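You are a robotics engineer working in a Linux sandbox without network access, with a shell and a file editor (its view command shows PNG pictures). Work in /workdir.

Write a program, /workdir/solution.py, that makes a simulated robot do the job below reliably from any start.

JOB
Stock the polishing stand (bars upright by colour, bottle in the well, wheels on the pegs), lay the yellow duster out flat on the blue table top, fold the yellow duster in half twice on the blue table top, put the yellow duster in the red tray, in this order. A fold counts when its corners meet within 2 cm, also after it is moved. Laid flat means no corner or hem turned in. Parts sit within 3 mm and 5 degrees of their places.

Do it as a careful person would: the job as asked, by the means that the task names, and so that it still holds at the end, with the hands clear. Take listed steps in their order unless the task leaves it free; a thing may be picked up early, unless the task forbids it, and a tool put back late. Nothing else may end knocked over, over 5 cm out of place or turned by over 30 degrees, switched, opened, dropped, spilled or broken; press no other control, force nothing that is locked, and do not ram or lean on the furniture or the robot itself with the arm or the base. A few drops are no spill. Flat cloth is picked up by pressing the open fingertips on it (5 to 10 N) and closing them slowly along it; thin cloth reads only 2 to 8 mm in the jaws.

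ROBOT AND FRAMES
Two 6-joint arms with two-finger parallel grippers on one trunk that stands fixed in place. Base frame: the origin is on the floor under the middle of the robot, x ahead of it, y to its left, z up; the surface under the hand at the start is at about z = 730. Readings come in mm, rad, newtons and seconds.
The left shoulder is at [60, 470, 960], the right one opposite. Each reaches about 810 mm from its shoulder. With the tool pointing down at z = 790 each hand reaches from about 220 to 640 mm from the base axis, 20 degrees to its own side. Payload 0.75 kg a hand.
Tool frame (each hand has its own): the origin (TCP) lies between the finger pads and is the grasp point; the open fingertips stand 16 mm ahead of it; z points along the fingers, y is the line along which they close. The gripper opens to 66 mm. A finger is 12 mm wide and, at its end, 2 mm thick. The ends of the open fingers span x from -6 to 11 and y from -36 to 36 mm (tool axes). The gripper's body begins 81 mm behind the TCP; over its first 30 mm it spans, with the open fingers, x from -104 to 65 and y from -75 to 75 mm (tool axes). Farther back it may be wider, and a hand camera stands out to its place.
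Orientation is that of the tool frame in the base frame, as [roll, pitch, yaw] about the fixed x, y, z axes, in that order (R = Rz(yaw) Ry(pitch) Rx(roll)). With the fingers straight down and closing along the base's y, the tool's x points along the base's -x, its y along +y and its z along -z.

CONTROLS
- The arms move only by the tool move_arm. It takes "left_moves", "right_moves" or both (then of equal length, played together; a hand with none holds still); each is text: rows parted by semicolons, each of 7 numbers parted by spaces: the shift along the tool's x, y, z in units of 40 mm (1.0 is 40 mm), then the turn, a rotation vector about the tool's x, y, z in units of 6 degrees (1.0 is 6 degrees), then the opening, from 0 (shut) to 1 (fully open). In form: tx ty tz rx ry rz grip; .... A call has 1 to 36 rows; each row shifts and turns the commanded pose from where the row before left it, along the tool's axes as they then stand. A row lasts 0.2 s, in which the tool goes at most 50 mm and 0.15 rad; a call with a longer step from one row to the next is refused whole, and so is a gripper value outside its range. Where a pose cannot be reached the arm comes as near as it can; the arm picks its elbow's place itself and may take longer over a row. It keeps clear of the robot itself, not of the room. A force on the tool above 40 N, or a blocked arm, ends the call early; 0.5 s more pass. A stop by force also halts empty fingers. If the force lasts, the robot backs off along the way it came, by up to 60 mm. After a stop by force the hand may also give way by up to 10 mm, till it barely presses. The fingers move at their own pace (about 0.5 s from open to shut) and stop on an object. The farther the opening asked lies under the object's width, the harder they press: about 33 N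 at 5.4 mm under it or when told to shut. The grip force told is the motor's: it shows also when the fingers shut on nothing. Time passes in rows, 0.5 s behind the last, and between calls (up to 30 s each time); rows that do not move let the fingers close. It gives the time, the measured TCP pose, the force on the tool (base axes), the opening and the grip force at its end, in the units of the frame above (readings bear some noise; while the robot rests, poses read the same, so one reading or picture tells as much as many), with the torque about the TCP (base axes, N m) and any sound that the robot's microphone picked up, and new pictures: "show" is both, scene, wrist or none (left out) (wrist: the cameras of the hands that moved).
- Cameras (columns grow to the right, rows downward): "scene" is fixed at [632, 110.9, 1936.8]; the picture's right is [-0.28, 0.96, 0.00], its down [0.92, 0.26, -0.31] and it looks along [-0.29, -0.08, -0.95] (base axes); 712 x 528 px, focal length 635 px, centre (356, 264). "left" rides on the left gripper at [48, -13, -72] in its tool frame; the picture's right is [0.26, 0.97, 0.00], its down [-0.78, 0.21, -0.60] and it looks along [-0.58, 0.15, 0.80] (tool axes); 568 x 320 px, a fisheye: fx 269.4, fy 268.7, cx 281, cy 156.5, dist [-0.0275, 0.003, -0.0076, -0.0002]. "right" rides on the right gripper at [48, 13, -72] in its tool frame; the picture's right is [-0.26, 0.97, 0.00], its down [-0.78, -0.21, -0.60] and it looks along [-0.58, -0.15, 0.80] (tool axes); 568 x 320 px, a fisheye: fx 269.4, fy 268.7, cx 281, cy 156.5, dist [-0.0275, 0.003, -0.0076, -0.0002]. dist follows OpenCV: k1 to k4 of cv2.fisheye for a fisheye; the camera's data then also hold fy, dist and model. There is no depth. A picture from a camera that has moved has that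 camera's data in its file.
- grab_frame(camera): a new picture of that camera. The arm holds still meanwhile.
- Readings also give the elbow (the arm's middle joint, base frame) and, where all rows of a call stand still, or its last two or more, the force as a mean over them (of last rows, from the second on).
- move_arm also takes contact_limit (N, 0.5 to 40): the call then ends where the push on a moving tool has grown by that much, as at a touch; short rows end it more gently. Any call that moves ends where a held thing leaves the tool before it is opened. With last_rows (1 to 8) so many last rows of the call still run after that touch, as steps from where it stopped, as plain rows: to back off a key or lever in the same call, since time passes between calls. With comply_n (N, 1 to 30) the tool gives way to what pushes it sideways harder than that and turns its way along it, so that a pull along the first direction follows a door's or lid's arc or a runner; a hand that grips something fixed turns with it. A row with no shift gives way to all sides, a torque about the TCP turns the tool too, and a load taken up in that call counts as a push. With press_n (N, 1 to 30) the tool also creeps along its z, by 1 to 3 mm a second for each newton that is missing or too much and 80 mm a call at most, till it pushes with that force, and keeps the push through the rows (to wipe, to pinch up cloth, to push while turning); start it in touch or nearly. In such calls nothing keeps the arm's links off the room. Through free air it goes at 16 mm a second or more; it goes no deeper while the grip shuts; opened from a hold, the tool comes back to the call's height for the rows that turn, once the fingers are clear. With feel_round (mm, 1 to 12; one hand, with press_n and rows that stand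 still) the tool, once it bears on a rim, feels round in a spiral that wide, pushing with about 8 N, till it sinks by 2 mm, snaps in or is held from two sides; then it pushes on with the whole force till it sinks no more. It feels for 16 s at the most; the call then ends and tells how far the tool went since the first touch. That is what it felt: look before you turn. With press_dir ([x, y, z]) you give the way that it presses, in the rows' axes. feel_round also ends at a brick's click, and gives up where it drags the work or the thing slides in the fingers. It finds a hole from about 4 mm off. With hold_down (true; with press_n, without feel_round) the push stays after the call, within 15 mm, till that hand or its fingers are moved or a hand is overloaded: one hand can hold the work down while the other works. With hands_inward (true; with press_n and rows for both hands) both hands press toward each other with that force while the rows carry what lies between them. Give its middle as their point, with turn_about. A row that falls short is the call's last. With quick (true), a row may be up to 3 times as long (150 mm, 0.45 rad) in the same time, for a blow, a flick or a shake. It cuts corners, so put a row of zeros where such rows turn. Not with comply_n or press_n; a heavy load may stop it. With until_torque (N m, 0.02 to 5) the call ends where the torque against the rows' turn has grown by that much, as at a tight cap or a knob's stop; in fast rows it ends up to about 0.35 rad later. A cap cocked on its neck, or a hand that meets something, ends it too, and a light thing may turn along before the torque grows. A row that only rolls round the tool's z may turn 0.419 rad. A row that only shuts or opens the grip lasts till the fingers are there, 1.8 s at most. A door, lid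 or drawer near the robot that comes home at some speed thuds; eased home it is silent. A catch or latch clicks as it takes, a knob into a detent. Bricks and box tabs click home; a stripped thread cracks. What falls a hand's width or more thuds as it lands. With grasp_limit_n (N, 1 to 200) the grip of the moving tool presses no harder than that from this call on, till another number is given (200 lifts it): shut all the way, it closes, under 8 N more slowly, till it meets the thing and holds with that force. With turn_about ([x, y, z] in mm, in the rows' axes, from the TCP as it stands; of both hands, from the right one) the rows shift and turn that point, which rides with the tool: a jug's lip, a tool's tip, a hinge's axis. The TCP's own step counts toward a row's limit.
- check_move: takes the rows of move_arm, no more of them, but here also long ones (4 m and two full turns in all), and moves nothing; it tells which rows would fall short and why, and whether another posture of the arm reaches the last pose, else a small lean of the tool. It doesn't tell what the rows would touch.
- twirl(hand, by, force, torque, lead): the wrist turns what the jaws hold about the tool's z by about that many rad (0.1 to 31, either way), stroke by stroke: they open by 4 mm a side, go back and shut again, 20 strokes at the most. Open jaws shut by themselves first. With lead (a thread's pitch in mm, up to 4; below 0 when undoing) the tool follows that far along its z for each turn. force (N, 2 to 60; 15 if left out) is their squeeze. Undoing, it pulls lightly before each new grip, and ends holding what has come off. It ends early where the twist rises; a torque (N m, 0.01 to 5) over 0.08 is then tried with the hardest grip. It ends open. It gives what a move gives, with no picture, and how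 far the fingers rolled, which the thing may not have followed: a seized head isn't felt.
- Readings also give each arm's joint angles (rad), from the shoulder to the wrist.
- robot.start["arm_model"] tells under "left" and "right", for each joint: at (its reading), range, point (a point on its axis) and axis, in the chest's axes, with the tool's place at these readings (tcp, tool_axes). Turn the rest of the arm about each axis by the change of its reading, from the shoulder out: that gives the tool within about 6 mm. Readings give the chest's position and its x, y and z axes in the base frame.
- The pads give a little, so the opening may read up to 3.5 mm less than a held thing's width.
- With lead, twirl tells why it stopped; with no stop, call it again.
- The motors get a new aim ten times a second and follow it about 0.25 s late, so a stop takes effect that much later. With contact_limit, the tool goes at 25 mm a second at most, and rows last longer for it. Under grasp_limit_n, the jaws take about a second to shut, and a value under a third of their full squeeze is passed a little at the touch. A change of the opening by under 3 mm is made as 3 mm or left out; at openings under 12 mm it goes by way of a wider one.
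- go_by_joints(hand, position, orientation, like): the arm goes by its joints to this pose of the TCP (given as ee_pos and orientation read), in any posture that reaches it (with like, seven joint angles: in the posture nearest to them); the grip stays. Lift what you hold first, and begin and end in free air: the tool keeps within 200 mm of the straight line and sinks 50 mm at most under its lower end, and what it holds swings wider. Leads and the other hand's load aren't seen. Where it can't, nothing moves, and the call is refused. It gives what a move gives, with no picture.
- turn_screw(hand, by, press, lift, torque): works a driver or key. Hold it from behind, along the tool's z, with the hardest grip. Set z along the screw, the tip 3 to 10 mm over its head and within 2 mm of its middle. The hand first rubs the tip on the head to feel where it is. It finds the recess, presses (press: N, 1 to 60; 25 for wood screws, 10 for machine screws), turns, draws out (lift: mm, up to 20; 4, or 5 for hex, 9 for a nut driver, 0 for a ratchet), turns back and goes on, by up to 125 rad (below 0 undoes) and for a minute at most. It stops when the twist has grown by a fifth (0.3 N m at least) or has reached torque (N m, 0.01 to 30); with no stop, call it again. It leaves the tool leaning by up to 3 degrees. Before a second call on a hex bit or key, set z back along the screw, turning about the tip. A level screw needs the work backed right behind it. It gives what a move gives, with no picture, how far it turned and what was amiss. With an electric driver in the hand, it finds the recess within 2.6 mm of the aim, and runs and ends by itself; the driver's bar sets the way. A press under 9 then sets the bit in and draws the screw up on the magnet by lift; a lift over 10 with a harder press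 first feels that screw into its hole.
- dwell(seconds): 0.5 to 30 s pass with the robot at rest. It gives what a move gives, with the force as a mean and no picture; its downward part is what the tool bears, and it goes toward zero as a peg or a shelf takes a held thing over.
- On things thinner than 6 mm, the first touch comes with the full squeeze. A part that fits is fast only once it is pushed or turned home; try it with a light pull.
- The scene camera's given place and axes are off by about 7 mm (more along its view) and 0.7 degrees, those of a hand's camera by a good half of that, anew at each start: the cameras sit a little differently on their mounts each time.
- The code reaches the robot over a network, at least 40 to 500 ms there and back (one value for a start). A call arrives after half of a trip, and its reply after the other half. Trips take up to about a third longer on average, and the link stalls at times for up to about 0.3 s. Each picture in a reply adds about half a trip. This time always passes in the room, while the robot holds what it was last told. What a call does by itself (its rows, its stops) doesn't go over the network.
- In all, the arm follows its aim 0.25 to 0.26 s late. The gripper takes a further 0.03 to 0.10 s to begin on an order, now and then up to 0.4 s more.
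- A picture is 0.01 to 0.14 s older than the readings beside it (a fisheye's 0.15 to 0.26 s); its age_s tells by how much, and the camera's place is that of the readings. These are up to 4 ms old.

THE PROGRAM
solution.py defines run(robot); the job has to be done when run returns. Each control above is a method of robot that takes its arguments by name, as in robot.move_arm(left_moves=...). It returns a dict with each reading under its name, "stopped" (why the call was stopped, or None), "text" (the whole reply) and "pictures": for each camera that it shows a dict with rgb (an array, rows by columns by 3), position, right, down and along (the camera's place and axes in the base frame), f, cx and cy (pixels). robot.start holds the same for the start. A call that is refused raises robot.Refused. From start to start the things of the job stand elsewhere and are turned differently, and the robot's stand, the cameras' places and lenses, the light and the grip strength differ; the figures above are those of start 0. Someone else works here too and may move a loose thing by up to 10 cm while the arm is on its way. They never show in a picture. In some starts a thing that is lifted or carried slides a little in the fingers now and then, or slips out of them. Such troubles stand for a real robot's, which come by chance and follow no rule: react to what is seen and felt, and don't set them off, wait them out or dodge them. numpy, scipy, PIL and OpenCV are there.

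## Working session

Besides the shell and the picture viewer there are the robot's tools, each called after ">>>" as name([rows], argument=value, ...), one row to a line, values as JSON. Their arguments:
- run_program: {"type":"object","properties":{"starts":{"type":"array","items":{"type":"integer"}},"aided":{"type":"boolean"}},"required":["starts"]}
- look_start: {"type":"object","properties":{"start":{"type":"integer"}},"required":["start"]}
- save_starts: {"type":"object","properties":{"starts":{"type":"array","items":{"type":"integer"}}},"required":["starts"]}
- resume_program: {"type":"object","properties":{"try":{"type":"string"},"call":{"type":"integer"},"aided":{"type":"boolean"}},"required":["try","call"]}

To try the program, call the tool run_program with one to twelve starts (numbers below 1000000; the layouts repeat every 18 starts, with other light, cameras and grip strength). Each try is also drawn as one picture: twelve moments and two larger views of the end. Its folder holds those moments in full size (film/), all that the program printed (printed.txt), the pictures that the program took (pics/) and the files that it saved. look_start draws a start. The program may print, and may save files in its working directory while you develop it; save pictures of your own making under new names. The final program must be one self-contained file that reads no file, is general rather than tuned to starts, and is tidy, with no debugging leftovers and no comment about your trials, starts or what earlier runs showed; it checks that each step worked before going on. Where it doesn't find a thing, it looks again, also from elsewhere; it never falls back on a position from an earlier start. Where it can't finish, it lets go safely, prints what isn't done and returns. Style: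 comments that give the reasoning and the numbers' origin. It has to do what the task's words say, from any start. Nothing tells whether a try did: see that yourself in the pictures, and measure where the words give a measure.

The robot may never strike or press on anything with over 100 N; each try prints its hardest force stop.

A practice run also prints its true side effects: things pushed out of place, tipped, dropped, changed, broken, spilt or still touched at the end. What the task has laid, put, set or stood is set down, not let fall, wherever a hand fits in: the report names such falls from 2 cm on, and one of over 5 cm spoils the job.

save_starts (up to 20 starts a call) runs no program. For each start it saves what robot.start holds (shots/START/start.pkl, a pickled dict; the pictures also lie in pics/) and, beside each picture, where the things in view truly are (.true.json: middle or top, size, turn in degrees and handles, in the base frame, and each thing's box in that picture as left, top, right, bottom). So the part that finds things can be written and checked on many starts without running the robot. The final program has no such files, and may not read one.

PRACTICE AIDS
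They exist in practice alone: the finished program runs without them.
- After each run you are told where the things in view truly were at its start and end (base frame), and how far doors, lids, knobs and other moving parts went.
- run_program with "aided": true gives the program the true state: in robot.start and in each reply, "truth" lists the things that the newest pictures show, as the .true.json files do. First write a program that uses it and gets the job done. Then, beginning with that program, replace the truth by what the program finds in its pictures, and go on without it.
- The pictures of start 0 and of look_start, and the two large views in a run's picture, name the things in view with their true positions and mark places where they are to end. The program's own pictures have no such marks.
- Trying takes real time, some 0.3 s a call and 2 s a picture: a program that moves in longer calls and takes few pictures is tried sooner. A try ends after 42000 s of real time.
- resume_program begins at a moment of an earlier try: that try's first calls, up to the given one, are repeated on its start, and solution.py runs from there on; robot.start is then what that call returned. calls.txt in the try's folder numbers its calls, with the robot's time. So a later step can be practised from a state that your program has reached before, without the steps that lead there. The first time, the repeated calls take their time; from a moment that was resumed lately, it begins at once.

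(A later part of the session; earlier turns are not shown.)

```bash
cd /workdir && cp -r src src_old15 && grep -n "def hovering" -A12 src/*.py && grep -n "def park" -A32 src/*.py && cat dev/debug.py | head -150
```

```text
src/50_stock.py:34:def hovering(tool, height):
src/50_stock.py-35-    """The tool drawn back along the fingers till their tips are so high over the table."""
src/50_stock.py-36-    tips = tool((TIP_X, 0, TIP))[2] - TABLE_Z
src/50_stock.py-37-    return tool.backed(max(0.0, height - tips) / -tool.R[2, 2])
src/50_stock.py-38-
src/50_stock.py-39-
src/50_stock.py-40-class Seat:
src/50_stock.py-41-    """A part's place. `rim` is how far over it the part meets the pocket, well or peg."""
src/50_stock.py-42-
src/50_stock.py-43-    def __init__(self, colour, pose, rim=0.0):
src/50_stock.py-44-        self.colour, self.pose, self.rim = colour, pose, rim
src/50_stock.py-45-
src/50_stock.py-46-
src/30_world.py:210:    def park(self, *arms):
src/30_world.py-211-        """Beside the shoulders the hands hide nothing of the table from above."""
src/30_world.py-212-        paths = {}
src/30_world.py-213-        for arm in arms or self.arms:
src/30_world.py-214-            outward = np.sign(arm.shoulder[1])
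src/30_world.py-215-            goal = Pose(arm.shoulder + (215, outward * 170, 10), hand_turn(outward * 20 * DEG))
src/30_world.py-216-            for pose in (goal, arm.pose.toward(goal, 0.5).raised(100), arm.pose.raised(100)):
src/30_world.py-217-                if arm.strayed:
src/30_world.py-218-                    note("STRAYED", arm.name)
src/30_world.py-219-                    self.regain_posture(arm, pose)
src/30_world.py-220-            if norm(arm.pose.p - goal.p) > 40:
src/30_world.py-221-                paths[arm] = arm.swing(goal)
src/30_world.py-222-        if paths and not self.play(paths):
src/30_world.py-223-            for arm in paths:
src/30_world.py-224-                was = arm.aim_R  # dbg
src/30_world.py-225-                arm.find_aim()
src/30_world.py-226-                if norm(rotvec(was @ arm.aim_R.T)) > 0.015: note("AIM", arm.name, rotvec(was @ arm.aim_R.T) * 1000)  # dbg
src/30_world.py-227-
src/30_world.py-228-    def blue_middle(self, view):
src/30_world.py-229-        """The table's middle by the blue in the scene camera's picture, good to 1 cm. The platform may hide the
src/30_world.py-230-        near edge, so the distance is taken from the far one, of which the last 9 mm don't show as blue."""
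src/30_world.py-231-        blue = blobs((norm(view.chroma - view.reference) < 0.09) & view.clear, 5000)
src/30_world.py-232-        if not blue:
src/30_world.py-233-            return None
src/30_world.py-234-        low, high = np.percentile(view.lift(mask_pixels(grown(blue[0], -2)), 0), (1, 99), axis=0)
src/30_world.py-235-        return high[0] + 9 - TABLE_HALF[0], (low[1] + high[1]) / 2
src/30_world.py-236-
src/30_world.py-237-    def find_table_and_stand(self, view):
src/30_world.py-238-        """First places of both in the scene camera's picture. True if they are found."""
src/30_world.py-239-        def best_of(edges, trials, blur):
src/30_world.py-240-            return max(trials, key=lambda t: edge_score(view, on_table(*t).inv() * view.pose, edges, blur))
src/30_world.py-241-
src/30_world.py-242-        middle = self.blue_middle(view)
import pickle, time, traceback
np.set_printoptions(suppress=True, precision=1, linewidth=220)
_OUT = open('out.txt', 'w')
_STATE = {'n': 0, 't': 0, 'log': [], 'w0': time.time()}
def note(*words):
    print('[%d %.0fs %.0fw]' % (_STATE['n'], _STATE['t'], time.time() - _STATE['w0']), *[('%.2f' % w if isinstance(w, float) else w) for w in words], file=_OUT, flush=True)
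class Spy:
    def __init__(s, robot): s.r = robot; s.start = robot.start; s.Refused = robot.Refused; s.truth = robot.start.get('truth')
    def __getattr__(s, name):
        def call(**k):
            r = getattr(s.r, name)(**k); _STATE['n'] += 1; _STATE['t'] = r.get('time', _STATE['t'])
            if r.get('truth'): s.truth = r['truth']
            s.last = r
            if r.get('stopped'): note('STOP', r['stopped'][:70])
            ex = [l for l in r['text'].split('\n') if not l.startswith(('time', 'left_', 'right_', 'chest', 'left joints', 'right joints', 'taken', 'stopped', 'stops so far'))]
            if ex: note('TEXT', ' / '.join(ex)[:200])
            return r
        return call
_look = World.look
def _spy_look(self, arm=None):
    v = _look(self, arm)
    d = dict(rgb=v.rgb.astype(np.uint8), lens=v.lens.__dict__, p=v.pose.p, R=v.pose.R, clear=np.packbits(v.clear), ref=v.reference, name=arm.name if arm else 'scene',
             truth=getattr(self.robot, 'truth', None), hands={a.name: (a.pose.p, a.pose.R, a.width) for a in self.arms}, given={k: self.given[k] + self.errors[k] for k in ('stand', 'table') if k in self.given})
    pickle.dump(d, open('v%03d.pkl' % _STATE['n'], 'wb'))
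    v.number = _STATE['n']
    return v
World.look = _spy_look
def save_world(w, f='world.pkl'):
    pickle.dump(dict(errors=w.errors, given={k: (v.p, v.R) if isinstance(v, Pose) else v for k, v in w.given.items()}, refs=w.references), open(f, 'wb'))
class _P(pickle.Pickler):
    def persistent_id(s, o):
        if isinstance(o, Pose): return ('Pose', o.p, o.R)
        if isinstance(o, Part): return ('Part', o.colour, o.pose.p, o.pose.R)
        if isinstance(o, Arm): return ('Arm', o.name)
        if isinstance(o, (View, Matches, Spy)): return ('none',)
        return None
def checkpoint(w, tag=''):
    note('CHECKPOINT', tag)
    d = {k: v for k, v in w.__dict__.items() if k not in ('robot', 'sightings', 'left', 'right', 'arms')}
    _P(open('ck%03d.pkl' % _STATE['n'], 'wb')).dump(dict(w=d, arms={a.name: a.__dict__ for a in w.arms}, n=_STATE['n'], truth=w.robot.truth))
def restore(cls, robot, path):
    w = cls.__new__(cls); w.robot = Spy(robot); w.left = Arm.__new__(Arm); w.right = Arm.__new__(Arm); w.arms = (w.left, w.right); w.sightings = []
    class U(pickle.Unpickler):
        def persistent_load(s, i): return Pose(i[1], i[2]) if i[0] == 'Pose' else getattr(w, i[1]) if i[0] == 'Arm' else Part(i[1], Pose(i[2], i[3])) if i[0] == 'Part' else None
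    d = U(open(path, 'rb')).load(); w.__dict__.update(d['w'])
    for k, v in d['arms'].items(): getattr(w, k).__dict__.update(v)
    for a in w.arms: a.senses = np.where([1, 0, 0, 1, 0, 1], -np.sign(a.shoulder[1]), 1); a.strayed = False
    _STATE['n'] = d['n']
    if not w.robot.truth: w.robot.truth = d['truth']
    return w
def resumed(robot):
    """The checkpoint, of those named in dev/resume.txt, that fits the state in which this run begins."""
    if robot.start['time'] < 0.5: return None
    class U(pickle.Unpickler):
        def persistent_load(s, i): return i
    def miss(path):
        d = U(open(path, 'rb')).load()
        return sum(norm(d['arms'][n]['read_pose'][1] - robot.start[n + '_ee_pos']) for n in ('left', 'right'))
    paths = ['/workdir/runs/' + l.strip() for l in open('/workdir/dev/resume.txt') if l.strip()]
    best = min(paths, key=miss); note('resumed', best, miss(best))
    return best
def true(w, name): return [t for t in (w.robot.truth or []) if t['name'] == name]
def cloth_truth(w, tag=''):
    if tag in ('tent', 'sheet', 'laid') or tag.endswith('!'): w.look()
    t = true(w, 'yellow duster')
    if not t: note(tag, 'no cloth truth'); return None
    c = np.array(t[0]['own_corners']); c[:, 2] -= 730
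    note(tag, 'CLOTH', c.astype(int).tolist(), 'top', t[0]['top_z'] - 730, 'open', t[0].get('lies_open'))
    return c
def report(w, tag, cloth, ok=None):
    t = true(w, 'yellow duster'); m, ahead, size = cloth.frame()
    words = [np.round(size), 'short %d' % cloth.shortfalls().max(), 'fill %.3f' % (cloth.area / size.prod()), round(angle_of(ahead) / DEG), ok]
    if t:
        t = t[0]; c = np.array(t['own_corners']) - (0, 0, 730)
        local = np.c_[(c[:, :2] - m) @ np.array([ahead, left_of(ahead)]).T, c[:, 2]]
        gaps = [(round(norm(c[i] - c[j])), round(norm((c[i] - c[j])[:2]))) for i in range(4) for j in range(i) if norm(c[i] - c[j]) < 120]
        words = [np.round(local).astype(int).tolist(), 'top', round(t['top_z'] - 730), 'GAP', gaps if len(gaps) < 3 else np.max(gaps, 0)] + words
    note('=', tag, *words); note('LAYERS', tag, layers(w)); checkpoint(w)
    if PEEK and tag in ('fold_second', 'into_tray') and size.max() < 190:
        survey(w, cloth, tag); w.park()
PEEK = False
```

```bash
cd /workdir && cat dev/folds.py && grep -n "passed its limit" -B12 -A6 runs/165_start151/out.txt | cut -c1-220 | head -70
```

```text
def rel(w, tag):
    w.release(); cloth = w.duster(); report(w, tag, cloth); return cloth
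def G(**k): globals().update(k)
def peek(w, tag):
    if hasattr(w, 'rig'):
        w.rig.snap(); print('  ', tag, w.rig.s.corners().astype(int).tolist()); return
    if K.get('wrist'): w.look(w.right)
    w.look(); cloth_truth(w, tag); note('jaws', w.left.width, w.right.width)
def survey(w, cloth, tag='', high=110):
    middle, ahead, size = cloth.frame(); a = w.left; ns = []
    for k, (x, y) in enumerate(((45, 15), (45, -20), (45, -55))):
        pose = tips_at(at(middle + x * ahead + y * left_of(ahead), high), angle_of(ahead), -0 * DEG)
        w.fly(a, pose, opening=66) if not k else w.go(a, pose)
        ns.append(w.look(a).number)
    note('SURVEY', tag, ns)
def tc(w, tag):
    w.look(); t = true(w, 'yellow duster')[0]; c = np.array(t['own_corners']) - (0, 0, 730)
    d = norm(c[:, None] - c); 
    note(tag, 'TC', c.astype(int).tolist(), 'top %d' % (t['top_z'] - 730), 'd', np.round([d[0, 2], d[1, 3]]) if d[d > 0].min() > 120 else np.round(np.unique(d[(d > 0) & (d < 120)])[-2:])); return c
def tug(w, c, k, pull=14, force=3):
    q = c.quad(); arm = w.left
    for end in q[[k, k - 2]]:
        out = unit(end - q.mean(0)); spots = [at(end + (s - 45) * out, 0) for s in np.linspace(0, pull, 5)]
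        path = max(([tips_at(spot, bearing(arm, spot), lean * DEG) for spot in spots] for lean in (0, 8, -8, 16, -16, 24, -24, 32, 40)), key=lambda path: min(0.06, *map(arm.room, path)))
        w.touch(arm, path[0], 0, force)
        w.play({arm: [pose.moved(arm.pose.p + arm.slack - path[0].p) for pose in path[1:]]}, pressing=True)
        w.go(arm, arm.pose.raised(30), speed=6); w.let_go(arm); tc(w, 'tugged')
def drag(w, start, vec, force=3, thick=0, span=0):
    arm = w.left; spots = [at(start + s * vec, thick) for s in np.linspace(0, 1, int(norm(vec) / 5) + 1)]
    path = max(([tips_at(spot, bearing(arm, spot), lean * DEG) for spot in spots] for lean in (0, 8, -8, 16, -16, 24, -24, 32, 40)), key=lambda path: min(0.06, *map(arm.room, path)))
    w.touch(arm, path[0], span, force)
    w.play({arm: [pose.moved(arm.pose.p + arm.slack - path[0].p) for pose in path[1:]]}, pressing=True)
    w.go(arm, arm.pose.raised(30), speed=6); w.let_go(arm)
def f1r(w, cloth, over=34., x=322., run=160., up=25., spy=False, low=20):
    _, ahead, _ = cloth.frame(); corners = cloth.quad()
    right, left = (corners[np.argsort(side * corners @ left_of(ahead))[:2]].mean(0) for side in (1, -1))
    across = unit(left - right); centre, width = cloth.chord((left + right) / 2, across, 24)
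    pair = w.best_pair(*[w.pinch_options(arm, centre + (side * (width / 2 - 13) + 2) * across, across, (0,), SPINE_SPAN) for arm, side in zip(w.arms, (1, -1))])
    apart = w.pinch_both(*pair[1:], SPINE_SPAN, together=True) + np.clip(0.7 * (SIDE - width), 0, 6)
    w.raise_ridge(); hang = HALF - 13; end = np.array([x, w.lane[1] + over - HALF]); way = -X; slope = up / apart
    here = (tips(w.left) + tips(w.right)) / 2; start = end - run * way
    w.carry_both([at(here, 70), at(here, hang + 27 + up / 2), at(start, hang + 27 + up / 2), at(start, hang + 6 + up / 2)], apart, 15, slope=slope)
    note('tilts', [np.arccos(-a.pose.R[2, 2]) / DEG for a in w.arms])
    if spy: peek(w, 'hung')
    w.carry_both([at(end - step * way, max(low, height) + up / 2) for step, height in hang * DOUBLE_LAY], apart, 22, slope=slope)
    note('tilts', [np.arccos(-a.pose.R[2, 2]) / DEG for a in w.arms])
    if spy: peek(w, 'down')
    widths = np.array([13.0, 32.0, 50.0])
    w.play({arm: [arm.pose.moved(np.r_[width / 2 * way, 0]) for width in widths] for arm in w.arms}, dict.fromkeys(w.arms, widths))
    w.play({arm: through([arm.pose, *(levelled(arm.pose, at(tips(arm)[:2] + 28 * way, height + up * (arm is w.left))) for height in (12, 70))], 10) for arm in w.arms})
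def rimgrip(w, c, deep=15., pitch=45., gape=40., z=9., zc=27., side=6., spy=False):
    arm = w.left; m, ahead, size = c.frame(); left = left_of(ahead)
    mid, width = c.chord(m, ahead, 40); right = mid + ((c.chord(mid, left, 50)[0] - mid) @ left - c.chord(mid, left, 50)[1] / 2) * left
    hi = cloth_in(c.view, 28.); cm, length = hi.chord(mid + side * ahead, left, 24); end = cm + length / 2 * left
    em, ew = hi.chord(end - 25 * left, ahead, 12); rm, rw = c.chord(right + 30 * left, ahead, 15)
    note('end', end, 'overhang', end[1] - w.lane[1], 'right', right, 'widths', ew, width, rw, 'asides', (em - mid) @ ahead, (rm - mid) @ ahead)
    end = end + ((em - end) @ ahead + side) * ahead
    def P(d, width, h): q = tips_at(at(end - d * left, h), angle_of(ahead), 0, -pitch * DEG); return q.moved(width / 2 * upper_finger(q))
    note('clear', [round(w.obstacles().clearance(q(hand_points(k)))) for q, k in ((P(-12, gape, z), gape), (P(deep, gape, z), gape), (P(deep, 6, zc), 6))], 'room', arm.room(P(deep, gape, z)))
    w.fly(arm, P(-12, gape, 80), opening=gape); w.go(arm, P(-12, gape, z + 3), P(deep, gape, z), speed=12)
    if spy: w.look(arm)
    widths = closing(gape, 7); w.play({arm: [P(deep, max(k, 6), zc + (z - zc) * max(0, k - 13) / (gape - 13)) for k in widths]}, {arm: widths}); note('flat grip', arm.width, tips(arm) - (0, 0, 730))
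    if spy: w.look(arm); peek(w, 'held')
    w.goal = right + ((rm - right) @ ahead + side) * ahead + deep * left; w.left_way = left; w.L = HALF - deep; w.pitch = pitch
def ulay(w, R=128., over=0., low=20., speed=14, spy=False, p1=None, comb=24, cz=15):
    arm = w.left; left = w.left_way; O = w.goal + w.L * left; h = angle_of(left) / DEG - 90; off = tips(arm)[:2] - O; off = off - off @ left * left
    if p1 is None: p1 = max(p for p in range(-20, 46, 3) if arm.room(tips_at(at(w.goal - 25 * left, low), h * DEG, 0, p * DEG)) > 0.02)
    S = lambda a: (at(O + R * np.cos(a * DEG) * left + off * max(0, 1 - a / 70), R * np.sin(a * DEG) + 2.5 + 5 * a / 180), h, 0, np.interp(a, (0, 40, 90, 130, 180), (w.pitch, w.pitch, 0, -p1, -p1)))
    path = gliding(arm, [S(a) for a in (25, 45, 70, 90)], speed); note('room', min(map(arm.room, path)), 'p1', p1); w.bear({arm: path})
    if spy: peek(w, 'apex')
    path = gliding(arm, [S(115), S(140), S(160), (at(w.goal - over * left, low), h, 0, -p1)], speed); note('room', min(map(arm.room, path)), w.obstacles().clearance(path[-1](hand_points(8))))
    w.bear({arm: path}); note('tips', tips(arm) - at(w.goal, 0))
    if spy: peek(w, 'down')
    upper, widths = upper_finger(arm.pose) if p1 > 3 else np.r_[left, 0], np.array([13.0, 20.0])
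    w.play({arm: [arm.pose.moved(upper * width / 2) for width in widths]}, {arm: widths})
    out = np.r_[-left, 0]
    w.go(arm, arm.pose.moved(comb * out - (low - cz) * UP), arm.pose.moved((comb + 4) * out + 50 * UP), speed=10)
def fr(w, c, a={}, b={}, u={}, spy=True, tray=True):
    f1r(w, c, spy=spy, **a); c = rel(w, 'f1'); rimgrip(w, c, spy=spy, **b); ulay(w, spy=spy, **u); c = rel(w, 'f2')
    if tray: w.into_tray(c); c = rel(w, 'tray')
    return c
def edge(c, point, way, half=12):
    m, length = c.chord(point, way, half); return m + length / 2 * way
def rimgrip(w, c, inside=10., pitch=45., gape=40., z=9., zc=27., side=55., spy=False):
    arm = w.left; m, ahead, size = c.frame(); left = left_of(ahead)
    rim = m + (w.lane[1] - m[1]) / left[1] * left
    spot = edge(cloth_in(c.view, 29.), rim, ahead, 8) - side * ahead
    right = edge(c, edge(c, m - 120 * left, ahead, 15) - side * ahead, -left, 40)
    note('spot', spot, 'right', right, 'overhang', SIDE - 2 - (spot - right) @ left)
    def P(d, width, h): q = tips_at(at(spot + d * left, h), angle_of(ahead), 0, -pitch * DEG); return q.moved(width / 2 * upper_finger(q))
    note('clear', [round(w.obstacles().clearance(q(hand_points(k)))) for q, k in ((P(45, gape, z), gape), (P(inside, gape, z), gape), (P(inside, 6, zc), 6))], 'room', arm.room(P(inside, gape, z)))
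    w.fly(arm, P(45, gape, 80), opening=gape); w.go(arm, P(45, gape, z + 3), P(inside + 2, gape, z), speed=12); note('under', tips(arm) - P(inside + 2, gape, z)(PINCH))
    if spy: w.look(arm)
    widths = closing(gape, 7); w.play({arm: [P(inside, max(k, 6), zc + (z - zc) * max(0, k - 13) / (gape - 13)) for k in widths]}, {arm: widths}); note('flat grip', arm.width, tips(arm) - at(spot, 0))
    if spy: w.look(arm); peek(w, 'held')
    deep = SIDE - 2 - (tips(arm)[:2] - right) @ left; note('tips', tips(arm) - (0, 0, 730), 'deep', deep)
    w.goal = right + ((tips(arm)[:2] - spot) @ ahead) * ahead + deep * left; w.left_way = left; w.L = HALF - deep; w.pitch = pitch
def ulay(w, dR=-2., over=4., low=20., speed=14, spy=False, p1=None, comb=24, cz=15, sweep=8.):
    arm = w.left; left = w.left_way; O = w.goal + w.L * left; h = angle_of(left) / DEG - 90; off = tips(arm)[:2] - O; off = off - off @ left * left; R = w.L + dR; ahead = -left_of(left)
    if p1 is None: p1 = max(p for p in range(-20, 46, 3) if arm.room(tips_at(at(w.goal - 25 * left, low), h * DEG, 0, p * DEG)) > 0.02)
    S = lambda a: (at(O + R * np.cos(a * DEG) * left + off * max(0, 1 - a / 70) + np.interp(a, (90, 150, 180), (0, sweep, sweep)) * ahead, R * np.sin(a * DEG) + 2.5 + 5 * a / 180), h, 0, np.interp(a, (0, 40, 90, 130, 180), (w.pitch, w.pitch, 0, -p1, -p1)))
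    path = gliding(arm, [S(a) for a in (25, 45, 70, 90)], speed); note('room', min(map(arm.room, path)), 'p1', p1); w.bear({arm: path})
    if spy: peek(w, 'apex')
    path = gliding(arm, [S(115), S(140), S(160), (at(w.goal - over * left, low), h, 0, -p1)], speed); note('room', min(map(arm.room, path)), w.obstacles().clearance(path[-1](hand_points(8))))
    w.bear({arm: path}); note('tips', tips(arm) - at(w.goal, 0)); w.settle({arm: path[-1]}, 1.5, 2); note('tips', tips(arm) - at(w.goal, 0))
    if spy: w.look(arm); peek(w, 'down')
    upper, widths = upper_finger(arm.pose) if p1 > 3 else np.r_[left, 0], np.array([13.0, 20.0])
    w.play({arm: [arm.pose.moved(upper * width / 2) for width in widths]}, {arm: widths})
    out = np.r_[-left, 0]
    w.go(arm, arm.pose.moved(comb * out - (low - cz) * UP), arm.pose.moved((comb + 4) * out + 50 * UP), speed=10)
def layers(w):
    """the corners of layers 2-4 less that of layer 1"""
    t = true(w, 'yellow duster')
    if not t or not hasattr(w, 'order'): return ''
    c = np.array(t[0]['own_corners'])[w.order]
    return ' '.join(','.join('%d' % round(x) for x in d) for d in c[1:] - c[0]) + ' top %d' % (t[0]['top_z'] - 730)
def wpeek(w, tag):
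    n = w.look(w.left).number; a = w.left
    note('W', tag, n, 'jaws %.1f' % a.width, 'low %.1f' % (a.pose(PINCH + [(0, a.width / 2, 0), (0, -a.width / 2, 0)])[:, 2].min() - 730), layers(w))
_f1 = Folder.fold_first
def _ordered(w, cloth):
    t = true(w, 'yellow duster')
    if t:
        m, a, _ = cloth.frame(); loc = (np.array(t[0]['own_corners'])[:, :2] - m) @ np.array([a, left_of(a)]).T
        w.order = [np.argmax(loc @ s) for s in ((-1, -1), (1, -1), (1, 1), (-1, 1))]
    _f1(w, cloth)
Folder.fold_first = _ordered
def finish(w):
    for k in range(4):
        c = w.duster(14); m, ahead, size = c.frame(); left = left_of(ahead)
        if size.max() > 180: return
        spot, way, lead = [(m + (size[1] / 2 - 16) * left, -left, 20), (m + (size[1] / 2 - 14) * left + 48 * ahead, -left, 18),
                           (m + 40 * ahead, unit(0.35 * ahead - left), 0), (m, unit(-ahead - left), 0)][k]
        w.unroll(spot, way, lead, TRAY_FLOOR + 4 * LAYER); w.release(); report(w, 'finish%d' % k, w.duster(14))
153-[284 697s 1084w] IRON [257.1 181.5] 10.22
154-[288 711s 1109w] unroll left [267.3 149.3   3.6] [ 1.1 21.9  0. ]
155-[291 718s 1118w] SPREAD? CLOTH [[534, 206, 2], [543, -85, 20], [265, -105, 1], [250, 180, 1]] top 20.00 open 0.97
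156-[291 718s 1118w] RECT [291.7 291.3] [4.5 4.  2.7 9.3] 290.66 [(0.4, 0.4), (1.7, 0.4), (0.7, 0.8), (2.1, 0.3)] [(283, False), (279, True), (287, False), (284, True), (286, False), (284, True), (293, False), (295, True
157-[291 718s 1118w] CHECKPOINT 
158-[291 718s 1118w] DOING TWTWWIS
159-[295 728s 1132w] pressed left [280.4 150.6 734. ] [-2.1  0.9  4. ] [-0.4  1.8  8.9] heading -42.41 lean 18.00
160-[301 741s 1150w] SPREAD? CLOTH [[532, 208, 2], [542, -83, 20], [265, -106, 1], [245, 185, 1]] top 20.00 open 0.98
161-[301 741s 1150w] RECT [292.5 294. ] [3.4 4.6 2.5 9.4] 292.57 [(0.6, 0.3), (0.8, 0.8), (1.2, 0.3), (1.7, 0.2)] [(283, False), (279, True), (289, False), (288, True), (292, False), (292, False), (291, True), (294, True
162-[301 741s 1150w] CHECKPOINT 
163-[301 741s 1150w] FLAT
164-[305 752s 1162w] pressed left [390.7 187.6 732.2] [ 1.  -1.2  2.2] [-4.5  2.6 12.3] heading -84.83 lean 0.00
165:[308 760s 1193w] STOP stopped in row 1 (right hand): the force on the tool passed its limit 
166-[309 762s 1205w] pressed right [411.8 -83.  735.1] [-1.4 -0.1  5. ] [-6.6 -7.9  9.4] heading 95.17 lean 18.00
167-[310 772s 1259w] pinched both 2.10 3.60
168-[318 800s 1367w] AIM right [-19.2  13.2  15.1]
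169-[319 800s 1368w] = _ordered [[68, 137, 35], [58, -142, 25], [67, -146, 7], [67, 132, 28]] top 40 GAP [(21, 10), (9, 5)] [142. 301.] short 14 fill 0.997 2 True
170-[319 800s 1368w] LAYERS _ordered -9,4,18 -10,283,28 -11,278,21 top 40
171-[319 800s 1368w] CHECKPOINT 
```

```bash
cd /workdir && python3 - <<'E'
import re
def sub(f,a,b):
    s=open(f).read(); assert s.count(a)==1,(f,a,s.count(a)); open(f,'w').write(s.replace(a,b))
H='src/60_hands.py'; D='src/70_duster.py'; F='src/80_fold.py'
sub(H,'''# Corner points of what the hand has within the box of its body: bracket, rails, camera, wrist and fingers.
HAND_SHAPE = np.vstack([box_points(-104, 0, -42, 42, -111, -81), box_points(-28, 28, -75, 75, -111, -81),
                        box_points(30, 72, -34, 34, -110, -61), box_points(-45, 45, -45, 45, -260, -140),
                        box_points(-2, 9, -20, 20, TIP, TIP)])
''','''# Corner points of the hand: its bracket, the room that this needs as it comes down, rails, camera, wrist and fingers.
HAND_SHAPE = np.vstack([box_points(-104, 0, -42, 42, -111, -81), box_points(-118, 0, -42, 42, -240, -111),
                        box_points(-28, 28, -75, 75, -111, -81), box_points(30, 72, -34, 34, -110, -61),
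                        box_points(-45, 45, -45, 45, -260, -140), box_points(-2, 9, -20, 20, TIP, TIP)])
''')
sub(H,'''        if pose is None:
            raise Lost
        self.fly(arm, hovering(pose, 75), opening=span)
        self.go(arm, hovering(pose, 18), speed=15)
''','''        if pose is None or self.fly(arm, hovering(pose, 75), opening=span) or self.go(arm, hovering(pose, 18), speed=15):
            raise Lost
''')
sub(D,'''            if arm.width < 16:
                self.put_down(arm)
''','''            if arm.width < 16 or tips(arm)[2] < TABLE_Z + 55:
                self.put_down(arm)
''')
E
cat dev/dry.py | head -80; cat dev/t105.py | head -40; ls sim; sed -n 1,60p sim/r7.py
```

```text
"""dry run helpers: restore a checkpoint with a fake robot that follows paths exactly"""
from off import *
import types
def restore(path):
    w=Folder.__new__(Folder); w.left=Arm.__new__(Arm); w.right=Arm.__new__(Arm); w.arms=(w.left,w.right); w.sightings=[]
    class U(pickle.Unpickler):
        def persistent_load(s,i): return Pose(i[1],i[2]) if i[0]=='Pose' else getattr(w,i[1]) if i[0]=='Arm' else Part(i[1],Pose(i[2],i[3])) if i[0]=='Part' else None
    d=U(open(path,'rb')).load(); w.__dict__.update(d['w'])
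    for k,v in d['arms'].items(): getattr(w,k).__dict__.update(v)
    for a in w.arms: a.senses = np.where([1, 0, 0, 1, 0, 1], -np.sign(a.shoulder[1]), 1); a.strayed = False
    w.truth=d['truth']; w.log=[]
    def play(paths,openings=None,pressing=False,**o):
        for arm,path in paths.items():
            qs=np.array([arm.q]+[arm.solve(p) for p in path]); jump=np.abs(np.diff(qs,axis=0)).max()
            if jump>0.5: print('   JUMP',arm.name,jump.round(2))
            arm.read_q=arm.solve(path[-1])-arm.offset
            if openings and arm in openings: arm.width=arm.opening=max(2.5,np.atleast_1d(openings[arm])[-1])
        w.log.append(paths)
    def still(openings,rows=1,**o):
        for arm,v in openings.items(): arm.width=arm.opening=max(2.5,np.atleast_1d(v)[-1])
    w.play=play; w.hold_still=still; w.press=lambda arm,f,way: play({arm:[arm.pose.raised(-9)]})
    return w
def note(*a):
    if a[0] not in ('pressed','pinched') or (a[0]=='pressed' and VERB): print('  ',*[('%.2f'%x if isinstance(x,float) else x) for x in a])
VERB=False
lib.note=note
import traceback; lib.traceback=traceback
from dry import *
w=restore('/workdir/runs/165_start151/ck301.pkl'); c=cloth_in(load('/workdir/runs/165_start151/v301.pkl'))
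w.send=lambda *a:None
try: w.fold_first(c)
except Lost: pass
L=None
for p in w.log[:10]:
    for a,path in p.items():
        if a is w.left: L=path[-1]
        else:
            for q in path[-4:]: print(a.name,q(PINCH),q.R[:,2].round(2),'gap',hands_gaps([L],[q]).round(),'clear',round(w.obstacles().clearance(q(hand_points(46)))),'fore',round(forearm_gap(w.left,L,q)),round(forearm_gap(w.right,q,L)),'wrists',w.left.joints_at(w.left.solve(L))[1],a.joints_at(a.solve(q))[1],a.solve(q).round(2))
    print()
MUJOCO_LOG.TXT
a.txt
an.py
b.txt
cl.py
cl_mj.py
e0.py
e1.py
e2.py
e3.py
e4.py
e5.py
err1.txt
err2.txt
j1.log
j1.py
j10.log
j10.py
j11.log
j11.py
j12.py
j13.py
j2.log
j2.py
j3.log
j3.py
j4.log
j4.py
j5.log
j5.py
j5a.log
j6.log
j6.py
j7.log
j7.py
j8.log
j8.py
j9.log
j9.py
q1.py
q2.py
r1.py
r2.py
r3.py
r4.py
r5.py
r6.py
r7.py
rig.py
st
sweep.py
"""fold 1 with standing near corners"""
import r5
from r5 import *
LAYS.update({
 'step':[(155,H+14,25),(155,H-7,25),None,(145,118,25),(85,112,25),(55,92,25),(25,60,25),(3,25,25),(0,20,25)],
 'long':[(215,H+14,25),(215,H-7,25),None,(170,120,25),(100,105,25),(61,81,25),(28,48,25),(3,23,25),(0,20,25)],
 'long2':[(215,H+14,25),(215,H-7,25),None,(180,110,25),(100,90,25),(61,70,25),(28,45,25),(3,23,25),(0,20,25)],
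 'ramp':[(215,H+14,25),(215,H-7,25),None,(100,90,25),(28,45,25),(3,23,25),(0,20,25)],
 'low':[(215,H+14,25),(215,H-7,25),None,(170,100,25),(120,50,25),(60,30,25),(0,20,25)],
 'high':[(155,H+14,25),(155,H-7,25),None,(145,112,25),(60,102,25),(25,65,25),(3,25,25),(0,20,25)],
 })
for n in (155,185,215,250):
    LAYS['a%d'%n]=[(n,H+14,25),(n,H-9,25),None,(50,92,25),(22,56,25),(3,24,25),(0,20,25)]
    LAYS['b%d'%n]=[(n,H+14,25),(n,H-9,25),None,(36,74,25),(18,50,25),(3,24,25),(0,20,25)]
_h=r5.hung
def hung(k):
    r,P=_h(k); g=np.random.default_rng(k+99); kind=1+(k//2)%2; ang=g.uniform(70,100); idx=[0,N*(N-1),N*N-1,N-1]
    c=[c for c in (1,3) if r.F[idx[c],0]<0][0]; r.crease(c,kind,SIGN*ang); r.s.P['air']=15; r.s.row({},0.6); r.s.P['air']=.5
    X=r.s.X(); P['c']='%s kind %d ang %d out %d c %d'%('L4' if r.F[idx[c],1]>0 else 'L1',kind,ang,X[idx[c],0]-r.end[0]-70,P['c']); return r,P
SIGN=1
r5.hung=hung
if __name__=='__main__':
    film=[] if len(sys.argv)>3 else None
    for k in eval(sys.argv[1]):
        o=[trial(k,n,film) for n in sys.argv[2].split(',')]; P=o[0][0]; print(k,P['c'],P['mut'],P['mur'],' | '.join(x[1] for x in o),round(time.time()-T0),flush=True)
    if film: show(film,10,.5,out='/workdir/v/%s.png'%sys.argv[3])
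```

```bash
cd /workdir && python3 - <<'E'
def sub(f,a,b):
    s=open(f).read(); assert s.count(a)==1,(f,a,s.count(a)); open(f,'w').write(s.replace(a,b))
H='src/60_hands.py'; D='src/70_duster.py'; F='src/80_fold.py'; C='src/55_cloth.py'
sub(F,'''# How far before their end, and how high, the fingertips go as they lay the doubled duster. The hems touch down on a
# shallow ramp, so that the table sweeps curled corners open. Then comes the arc that keeps a dragging chain just taut.
DOUBLE_LAY = [(155, HALF + 14), (155, HALF - 7), (94, 110), (61, 81), (28, 48), (3, 23), (0, 20)]
OVERHANG = 22.0                         # enough for a grip; more would sag into the tray
''','''OVERHANG = 29.0                         # with less the end slides off the rim, with more it sags into the tray
''')
sub(F,'''IN_JAWS = 13.0                          # so much of that fold's bend stands in the jaws
''','')
sub(F,'''def gliding(arm''','''def double_lay(run):
    """How far before their end, and how high, the fingertips go as they lay the doubled duster. The hems touch down
    on a shallow ramp, so that the table sweeps curled corners open; the longer the `run`, the surer."""
    return [(run, HALF + 14), (run, HALF - 7), (0.45 * run, 90), (28, 45), (3, 23), (0, 20)]


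def gliding(arm''')
sub(F,'''        points = [at(here, 70), at(here, HALF + 26), *(at(end + step * X, height + TRAY_RIM / 2) for step, height in DOUBLE_LAY)]
''','''        run = min(230.0, self.farthest - 70 - x)
        while run > 155 and norm(end + (run, -apart / 2) - self.right.shoulder[:2]) > 740:      # farther out the hand has to lean too much
            run -= 5
        note("run", run)
        points = [at(here, 70), at(here, HALF + 26), *(at(end + step * X, height + TRAY_RIM / 2) for step, height in double_lay(run))]
''')
sub(F,'''        self.check_hold(arm)
        # The end may sag, so''','''        self.check_hold(arm)
        if arm.width < 1.9:             # two layers read more, so one has stayed behind: draw the end farther over the rim
            note("ONE LAYER", arm.width)
            self.go(arm, arm.pose.moved(np.r_[12 * left, 3]), speed=5)
            raise Lost
        # The end may sag, so''')
sub(F,'''cloth.folded(SIDE) and abs(self.overhang(cloth) - OVERHANG - 4) < 16''','''cloth.folded(SIDE) and abs(self.overhang(cloth) - OVERHANG) < 21''')
sub(C,'''        excess = size - (SIDE / 2, length)
''','''        excess = (size / (SIDE / 2, length) - 1) * SIDE / 2
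''')
sub(D,'''            for away, exact in itertools.product((False, True), (True, False) if hem.whole else (False,)):
''','''            for exact, away in itertools.product((True, False) if hem.whole else (False,), (False, True)):
''')
sub(D,'''    def next_move(self, cloth, done):
        """A letter for the move that the duster needs next, and that move. `done` has the letters so far:
        Trail, Walk along a part of a hem, Lay by a whole hem, Forward, Over, Iron, Rotate, Stretch, and ! where one failed."""
''','''    def next_move(self, cloth, done, gain):
        """A letter for the move that the duster needs next, and that move. `done` has the letters so far:
        Trail, Walk along a part of a hem, Lay by a whole hem, Forward, Over, Iron, Rotate, Stretch, and ! where one failed.
        `gain` is the share of the duster's area that the last one has brought out."""
''')
sub(D,'''        sheet = share > 0.85 and cloth.square()
''','''        if turned and "R" not in done[-2:] and cloth.outline[:, 0].min() < self.table.p[0] - TABLE_HALF[0] + 4:
            return "R", lambda: self.slide(cloth, 0.0, cloth.middle + 55 * X)      # what looks like a hem is the table's edge
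        sheet = share > 0.85 and cloth.square()
''')
sub(D,'''        over = sheet and since.count("LI") + since.count("WI") > 1
''','''        over = since.count("LI") + since.count("WI") > 1 if sheet else opened and done.endswith(("W", "L")) and abs(gain) < 0.03
''')
sub(D,'''        done = ""
        while self.moves_left''','''        done, area = "", 0.0
        while self.moves_left''')
sub(D,'''self.next_move(cloth, done)
                done += letter
''','''self.next_move(cloth, done, (cloth.area - area) / SIDE ** 2)
                done, area = done + letter, cloth.area
''')
E
sed -i 's/def _limited(self, cloth, done):/def _limited(self, *a):/; s/return _next(self, cloth, done)/return _next(self, *a)/' dev/main_g.py
./b.sh main_g; cat dev/t95.py; python3 dev/seq.py 165; cat sim/rig.py | head -120
```

```text
from dry import *
lib.peek=lambda *a:None
for T in ((493,230),(493,80),(442,30),(442,130),(393,30),(393,80)):
    print('T',T); d=np.array([T[0]-493,T[1]-230,0.])
    def world():
        w=restore('/workdir/runs/162_start89/ck360.pkl'); w.given['table']=w.given['table']+d; w.given['stand']=w.given['stand']+d; w.tray=w.tray.moved(d)
        for p in w.seated: p.__init__(p.colour,p.pose.moved(d))
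        def send(rows,o):
            for a in rows: a.width=a.opening=2.5
        w.send=send; play=w.play; w.worst=[]
        def p2(paths,openings=None,**o):
            cols=w.obstacles()
            for a,path in paths.items():
                ws=np.resize(np.atleast_1d((openings or {}).get(a,a.opening)),len(path))
                w.worst.append('%s%d/%.2f'%(a.name[0],min(cols.clearance(p(hand_points(x))) for p,x in zip(path,ws)),min(a.room(p) for p in path)))
            return play(paths,openings,**o)
        w.play=p2
        return w
    def view(n,s,h):
        v=load('/workdir/runs/162_start89/v%d.pkl'%n); v.pose=v.pose.moved(s); return cloth_in(v,h)
    w=world(); b0=restore('/workdir/runs/162_start89/ck360.pkl').bed
    w.fold_first(view(360,np.r_[w.bed-b0,0],2)); print('  F1',' '.join(w.worst))
    s=np.array([max(317,T[0]-143)-350,d[1],0])
    w=world(); w.fold_second(view(380,s,5)); print('  F2',' '.join(w.worst))
    w=world(); w.into_tray(view(397,s,7.5)); print('  TR',' '.join(w.worst))
144 29T38W80F100 FLAT
145 28T37T46W68L!67W!67L!67T42T30T46W54T29
146 31T54R56W87L99I100L100I100O62I62L100I101S102 FLAT
147 30T44W70F71L86L87L85L84L81
148 29T50W69L48R50W62T47T35T36T46T40T!41W68
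151 30T45W63T42W80W98I99S100 FLAT
152 31T53W91I92L94I94O47I47W99
154 26T45W80F100I100S102 FLAT49T44R50L44W45T36
156 28T35T36T37T43W!43L51W67W97
157 31T58L101 FLAT
158 29T51W!52W90L91L!90L94I95L98I99S101 FLAT
161 29T63T33T48T!51R50W!50W77F38I38L99 FLAT35
"""the program's own motions on the model"""
from cl import *
from dry import *
import lib,dry
Z=np.array([0,0,730.])
def cloth_truth(*a): pass
lib.cloth_truth=cloth_truth
def outline(X,tri):
    im=np.zeros((1000,900),np.uint8)
    for t in tri: cv2.fillConvexPoly(im,np.rint((X[t,:2]+(0,300))*8).astype(np.int32),1,shift=3)
    P=gaussian_filter1d(max(cv2.findContours(im,cv2.RETR_EXTERNAL,cv2.CHAIN_APPROX_NONE)[0],key=len)[:,0]-(0,300.),2.0,axis=0,mode='wrap')
    if cross(P,np.roll(P,-1,0)).sum()<0: P=P[::-1]
    c=Cloth.__new__(Cloth); a=np.r_[0,np.cumsum(norm(P-np.roll(P,-1,0)))]
    c.outline=np.array([np.interp(np.arange(0,a[-1],STEP),a[:-1],x) for x in P.T]).T; c.area=cross(P,np.roll(P,-1,0)).sum()/2
    c.middle=mask_pixels(im).mean(0)-(0,300); c.free=np.ones(len(c.outline),bool); return c
def draw(s,X=None,az=35,el=28,scale=1.5,centre=None,size=(420,300),hands=True):
    X=s.X() if X is None else X; c=(X.min(0)+X.max(0))/2 if centre is None else centre; e=np.array([np.cos(az*DEG)*np.cos(el*DEG),np.sin(az*DEG)*np.cos(el*DEG),np.sin(el*DEG)]); r=unit(np.cross(UP,e)); u=np.cross(e,r)
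    pr=lambda P:np.c_[(P-c)@r*scale+size[0]/2,-(P-c)@u*scale+size[1]/2,(P-c)@e]; V=pr(X); im=np.full((size[1],size[0],3),(120,140,170),np.uint8); zb=np.full(im.shape[:2],-1e9); L=unit(np.array([.3,-.4,.85]))
    for t in s.tri:
        A=V[t]; x0,y0=np.floor(A[:,:2].min(0)).astype(int).clip(0); x1,y1=np.minimum(np.ceil(A[:,:2].max(0)).astype(int)+1,size); M=np.c_[A[:,:2],np.ones(3)]
        if x1<=x0 or y1<=y0 or abs(np.linalg.det(M))<1: continue
        yy,xx=np.mgrid[y0:y1,x0:x1]; b=np.dstack([xx,yy,np.ones_like(xx)])@np.linalg.inv(M); z=b@A[:,2]; m=(b.min(2)>=-1e-6)&(z>zb[y0:y1,x0:x1])
        n=unit(np.cross(X[t[1]]-X[t[0]],X[t[2]]-X[t[0]])); col=np.array((250,215,60) if n@e>0 else (250,150,70))*(0.62+0.38*(n@L)*np.sign(n@e))
        zb[y0:y1,x0:x1][m]=z[m]; im[y0:y1,x0:x1][m]=(col*np.where(b.min(2)[m]<0.025,0.8,1)[:,None]).astype(np.uint8)
    for k,i in enumerate([0,N*(N-1),N*N-1,N-1]): q=tuple(V[i,:2].astype(int).tolist()); cv2.circle(im,q,2,(255,0,255),-1); cv2.putText(im,str(k),(q[0]+3,q[1]),0,.35,(120,0,120),1)
    for n in s.aim if hands else ():
        p,R,w=s.hand(n)
        for side in (1,-1): cv2.polylines(im,[pr(p+np.array([(-9,side*w/2,-24),(-1.4,side*w/2,16),(8.2,side*w/2,16),(14,side*w/2,-24)])@R.T)[:,:2].astype(np.int32)],False,(0,0,0),1)
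    return im
class Rig:
    def __init__(r,ck='109_start54/ck236.pkl',**k):
        w=r.w=restore('/workdir/runs/'+ck); s=r.s=Sim(tray=w.tray.p[:2],**k); r.held={}; r.film=[]; r.every=0; r.count=0; r.view={}
        w.play=r.play; w.hold_still=r.still; w.press=r.press; w.fly=r.fly; w.park=r.park; w.duster=lambda h=0: outline(s.X(),s.tri); w.look=lambda *a:None; w.rig=r
    def flat(r,turn=0,yaw=0.,shift=(0,0),seed=0,noise=0.):
        s=r.s; s.setX(s.x0*1000@rot_z(turn*np.pi/2+yaw).T+(*(r.w.bed+shift),1.3)); s.rest=np.random.default_rng(seed).normal(0,noise*DEG,len(s.rest)); s.th[:]=0; r.park(); s.row({},0.3)
    def crease(r,corner,kind,angle):
        """a set that makes a corner stand up"""
        s=r.s; ij=np.array(np.divmod(s.H[:,:2],N)).transpose(1,2,0); d=np.abs(ij-[(0,0),(N-1,0),(N-1,N-1),(0,N-1)][corner]); k=d.sum(2)
        if corner%2: s.rest[(k==kind).all(1)]=angle*DEG
        else: s.rest[(d.max(2)==kind).all(1)]=0.8*angle*DEG; s.rest[(d[...,0]==d[...,1]).all(1)&(d.max((1,2))<=kind)]=0*angle*DEG
    def snap(r,**k): r.film.append(draw(r.s,**{**r.view,**k}))
    def park(r,*arms):
        for a in arms or r.w.arms: r.s.put(a.name,np.array([0,1000. if a.name=='left' else -1000,500]),DOWN,66); a.width=a.opening=66; r.s.pins.pop(a.name,None); r.held.pop(a.name,None)
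    def fly(r,arm,goal,opening=None,**k):
        arm.width=arm.opening=arm.opening if opening is None else opening; r.s.put(arm.name,goal.p-Z,goal.R,arm.width); arm.read_q=arm.solve(goal)-arm.offset
    def press(r,arm,force,way):
        s,n,P=r.s,arm.name,arm.pose; w=s.hand(n)[2]; U=s.under(n,P.p-Z,P.R,w); tipz=[(P.p-Z+P.R@(x,side*(w/2+1),16))[2] for side in (1,-1) for x in (-1.4,8.2)]
        if n in r.held: U=[(side,o,[h for h in hits if h[0]<z+1]) for (side,o,hits),z in zip(U,tipz)]
        gaps=np.array([z-(1+1.5*len(h) if h else 0) for z,(_,_,h) in zip(tipz,U)]); P=P.raised(-gaps.min()); gaps-=gaps.min()
        items=[(t,b,P.R.T@(o+(0,0,1.2+1.9*i)-P.p+Z)-(0,side*w/2,0),side) for k,(side,o,hits) in enumerate(U) if gaps[k//2*2:k//2*2+2].min()<1.6 for i,(_,t,b) in enumerate(hits) if r.all_layers or i==len(hits)-1]
        for k in (0,2):
            if not U[k][2] and not U[k+1][2]: s.ext[n]=U[k][0]
        s.row({n:(P.p-Z,P.R,s.aim[n][2]*1000)},0.15); s.fix(n,items); s.row({},0.1); arm.read_q=arm.solve(P)-arm.offset; r.held.pop(n,None)
    all_layers=True
    def still(r,openings,rows=1,**o): r.play({a:[a.pose]*rows for a in openings},{a:np.resize(v,rows) for a,v in openings.items()},pressing=True)
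    def play(r,paths,openings=None,pressing=False,**o):
        s=r.s; count=max(map(len,paths.values())); s.lag=not pressing and not openings and all(a.name in r.held for a in paths)
        for a in paths:
            if not pressing and a.name not in r.held: s.pins.pop(a.name,None)
        for i in range(count):
            goals={}; shut=[]
            for a,path in paths.items():
                P=path[min(i,len(path)-1)]; ws=np.atleast_1d((openings or {}).get(a,a.opening)); wd=ws[min(i,len(ws)-1)]; n=a.name
                if wd>0 and n in r.held: r.held.pop(n); s.pins.pop(n,None)
                if wd==0 and a.opening>0: shut.append(a)
                a.opening=wd; a.width=wd if n not in r.held else a.width; goals[n]=(P.p-Z,P.R,8. if a in shut else r.held.get(n,wd)); a.read_q=a.solve(P)-a.offset
            idle=not s.pins and np.abs(s.v).max()<30*s.P['dt'] and all(g[0][2]-25>s.X()[:,2].max() and s.hand(n)[0][2]-25>s.X()[:,2].max() for n,g in goals.items())
            if idle:
                for n,g in goals.items(): s.put(n,*g)
                continue
            s.kick=0
            for a in paths:
                if pressing and i<2 and a.name in s.pins and a.name not in r.held and goals[a.name][2]<s.hand(a.name)[2]:
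                    p,R,wd=s.hand(a.name); L=(s.X()-p)@R; s.kick=s.kick+25*((np.abs(L[:,0]-3.4)<26)&(np.abs(L[:,1])<wd/2-10))
            s.row(goals); s.kick=0
            for a in shut:
                k=s.clamp(a.name); a.width=1+1.3*k if k else 0; r.held[a.name]=2.5*k+0.5; s.aim[a.name][2]=r.held[a.name]/1000
            r.count+=1
            if r.every and r.count%r.every==0: r.snap()
        if s.lag: s.row({},0.5); s.lag=False
    def report(r,tag=''):
        r.park(); r.s.row({},0.4); c=r.w.duster(); m,ahead,size=c.frame(); C=r.s.corners(); local=np.c_[(C[:,:2]-m)@np.array([ahead,left_of(ahead)]).T,C[:,2]]
        g=[(round(norm(C[i]-C[j])),round(norm((C[i]-C[j])[:2]))) for i in range(4) for j in range(i) if norm(C[i]-C[j])<120]
        print('=',tag,np.round(local).astype(int).tolist(),'top',round(r.s.X()[:,2].max()),'GAP',g if len(g)<3 else np.max(g,0),np.round(size),'t %.0f'%(time.time()-T0),flush=True); return c
T0=time.time()
```

```bash
cd /workdir/dev && timeout 500 python3 t95.py 2>&1 | grep -v "scoop\|overhang\|grip\|laid" | cut -c1-230; cat t107.py | head -40
```

```text
T (493, 230)
   SLIDE 0.32 [422.2 225. ] [413.7 219.5] 0.00
Traceback (most recent call last):
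  File "/workdir/dev/t95.py", line 22, in <module>
    w.fold_first(view(360,np.r_[w.bed-b0,0],2)); print('  F1',' '.join(w.worst))
    ~~~~~~~~~~~~^^^^^^^^^^^^^^^^^^^^^^^^^^^^^^^
  File "/workdir/dev/lib.py", line 2441, in fold_first
    raise Lost
lib.Lost
"""outcomes of two-handed lays by kind of grip"""
import re,glob,sys,numpy as np,collections,ast
num=lambda s:[float(x) for x in re.findall(r'-?\d+\.?\d*',s)]
R=collections.defaultdict(list)
for d in sorted(glob.glob('/workdir/runs/1[26][3-9]_*')):
    try: t=open(d+'/out.txt').read()
    except: continue
    B=re.split(r'(?=\[\d+ \S+ \S+\] SPREAD\?)',t)[1:]; S=[]
    for b in B:
        m=re.search(r'CLOTH (\[\[.*\]\]) top \S+ open (\S+)',b); k=re.search(r'DOING (\S+)',b)
        if not m: break
        flat='] FLAT' in b; b=b.split('] FLAT')[0]
        P={l.split('pressed ')[1].split()[0]:np.array(num(l.split('pressed')[1])[:2]) for l in b.split('\n') if '] pressed' in l}
        S.append(dict(c=np.array(ast.literal_eval(m.group(1))),o=float(m.group(2)),m='=' if flat else k.group(1)[-1] if k else '?',lost='LOST' in b,P=P))
    for i,s in enumerate(S[:-1]):
        if s['m'] in 'WLFO' and len(s['P'])==2:
            l,r=s['P']['left'],s['P']['right']; dl,dr=(np.linalg.norm(s['c'][:,:2]-p,axis=1) for p in (l,r)); ap=np.linalg.norm(l-r)
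            side=abs(l[0]-r[0])>abs(l[1]-r[1]); n=int(dl.min()<36)+int(dr.min()<36)
            R[s['m'],'side' if side else 'near',n,'long' if ap>238 else 'mid' if ap>170 else 'short'].append('%s:%d>%s'%(d.split('start')[1],100*s['o'],'!' if s['lost'] else '%d%s'%(100*S[i+1]['o'],''.join(x['m'] for x in S[i+1:i+4]).split('=')[0]+'='*('=' in [x['m'] for x in S[i+1:i+4]]))))
for k in sorted(R): print(k,len(R[k]),' '.join(R[k]))
```

```bash
cd /workdir/dev && timeout 500 python3 t105.py 2>&1 | cut -c1-250 | head -30; sed -n 300,312p ../runs/165_start151/calls.txt | cut -c1-400; grep -n "passed its limit" -B5 -A3 ../runs/165_start156/out.txt | cut -c1-200; ls ../runs/165_start151 | grep -v pkl; cat ../runs/165_start151/printed.txt | tail
```

```text
   pinched both 46.00 46.00




right [ 393.9 -155.6  825.2] [-0. -0. -1.] gap [[145.]] clear 35 fore 267 293 wrists [389.9 185.5 945.7] [ 395.8 -158.5 1040.9] [0.8 0.5 1.6 0.  1.1 2.1]
right [ 402.2 -124.4  816.5] [-0. -0. -1.] gap [[117.]] clear 23 fore 239 264 wrists [389.9 185.5 945.7] [ 403.4 -127.4 1032.2] [0.8 0.6 1.4 0.  1.1 2.2]
right [410.5 -93.1 807.9] [-0. -0. -1.] gap [[91.]] clear 31 fore 211 235 wrists [389.9 185.5 945.7] [ 411.   -96.4 1023.6] [0.8 0.7 1.3 0.  1.1 2.3]
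right [413.3 -82.7 805. ] [-0. -0. -1.] gap [[82.]] clear 39 fore 201 225 wrists [389.9 185.5 945.7] [ 413.6  -86.1 1020.7] [0.8 0.7 1.2 0.  1.2 2.3]

right [413.3 -82.7 776.5] [-0. -0. -1.] gap [[82.]] clear 24 fore 205 208 wrists [389.9 185.5 945.7] [413.6 -86.1 992.2] [0.8 0.8 1.2 0.  1.1 2.3]
right [413.3 -82.7 764.3] [-0. -0. -1.] gap [[82.]] clear 16 fore 208 201 wrists [389.9 185.5 945.7] [413.6 -86.1 980. ] [0.8 0.8 1.3 0.  1.1 2.3]
right [413.3 -82.7 752.1] [-0. -0. -1.] gap [[82.]] clear 13 fore 212 194 wrists [389.9 185.5 945.7] [413.6 -86.1 967.8] [0.8 0.8 1.3 0.  1.1 2.3]
right [413.3 -82.7 748. ] [-0. -0. -1.] gap [[82.]] clear 12 fore 213 192 wrists [389.9 185.5 945.7] [413.6 -86.1 963.7] [0.8 0.8 1.3 0.  1.  2.3]

right [413.3 -82.7 739. ] [ 0.  0. -1.] gap [[82.]] clear 11 fore 216 188 wrists [389.9 185.5 945.7] [413.6 -86.1 954.7] [0.8 0.9 1.3 0.  1.  2.3]

right [413.3 -82.7 730. ] [ 0. -0. -1.] gap [[82.]] clear 9 fore 220 184 wrists [389.9 185.5 945.7] [413.6 -86.1 945.7] [ 0.8  0.9  1.3 -0.   1.   2.3]

300 741.1 s move_arm
301 741.4 s grab_frame
302 746.6 s move_arm
303 748.8 s move_arm
304 749.9 s move_arm
305 752.0 s move_arm
306 757.0 s move_arm
307 758.9 s move_arm
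308 760.5 s move_arm
309 762.5 s move_arm
310 771.7 s move_arm
311 773.6 s move_arm
312 774.9 s move_arm
147-[276 586s 729w] CHECKPOINT 
148-[276 586s 731w] DOING TTTTW
149-[276 586s 731w] HEM [515.9 243.7] [305.   35.3] 0.83 1.86
150-[280 598s 744w] pressed right [318.4  42.3 732.9] [-0.2  0.1  2.9] [-4.1 -7.9 10.3] heading 44.66 lean 0.00
151-[281 606s 765w] pinched right [1.3 2.2 3.1] [-2.5 -5.6  8.5] 3.30
152:[283 614s 788w] STOP stopped in row 5 (left hand): the force on the tool passed its limit a
153:[284 616s 794w] STOP stopped in row 2 (left hand): the force on the tool passed its limit a
154-[285 618s 803w] pressed left [525.  194.5 790.7] [  9.1 -28.   60.8] [-3.3  3.4 10. ] heading -135.34 lean 18.00
155-[286 620s 817w] pinched left [  9.3 -28.5  60.7] [0.2 0.  7.3] 0.00
156-[286 620s 817w] LOST TTTTW! ['<lambda>', 'lay_back', 'take_hem', 'pinch_both', 'pinch', 'check_hold']
calls.txt
film
film.png
out.txt
pics
printed.txt
solution.py
```

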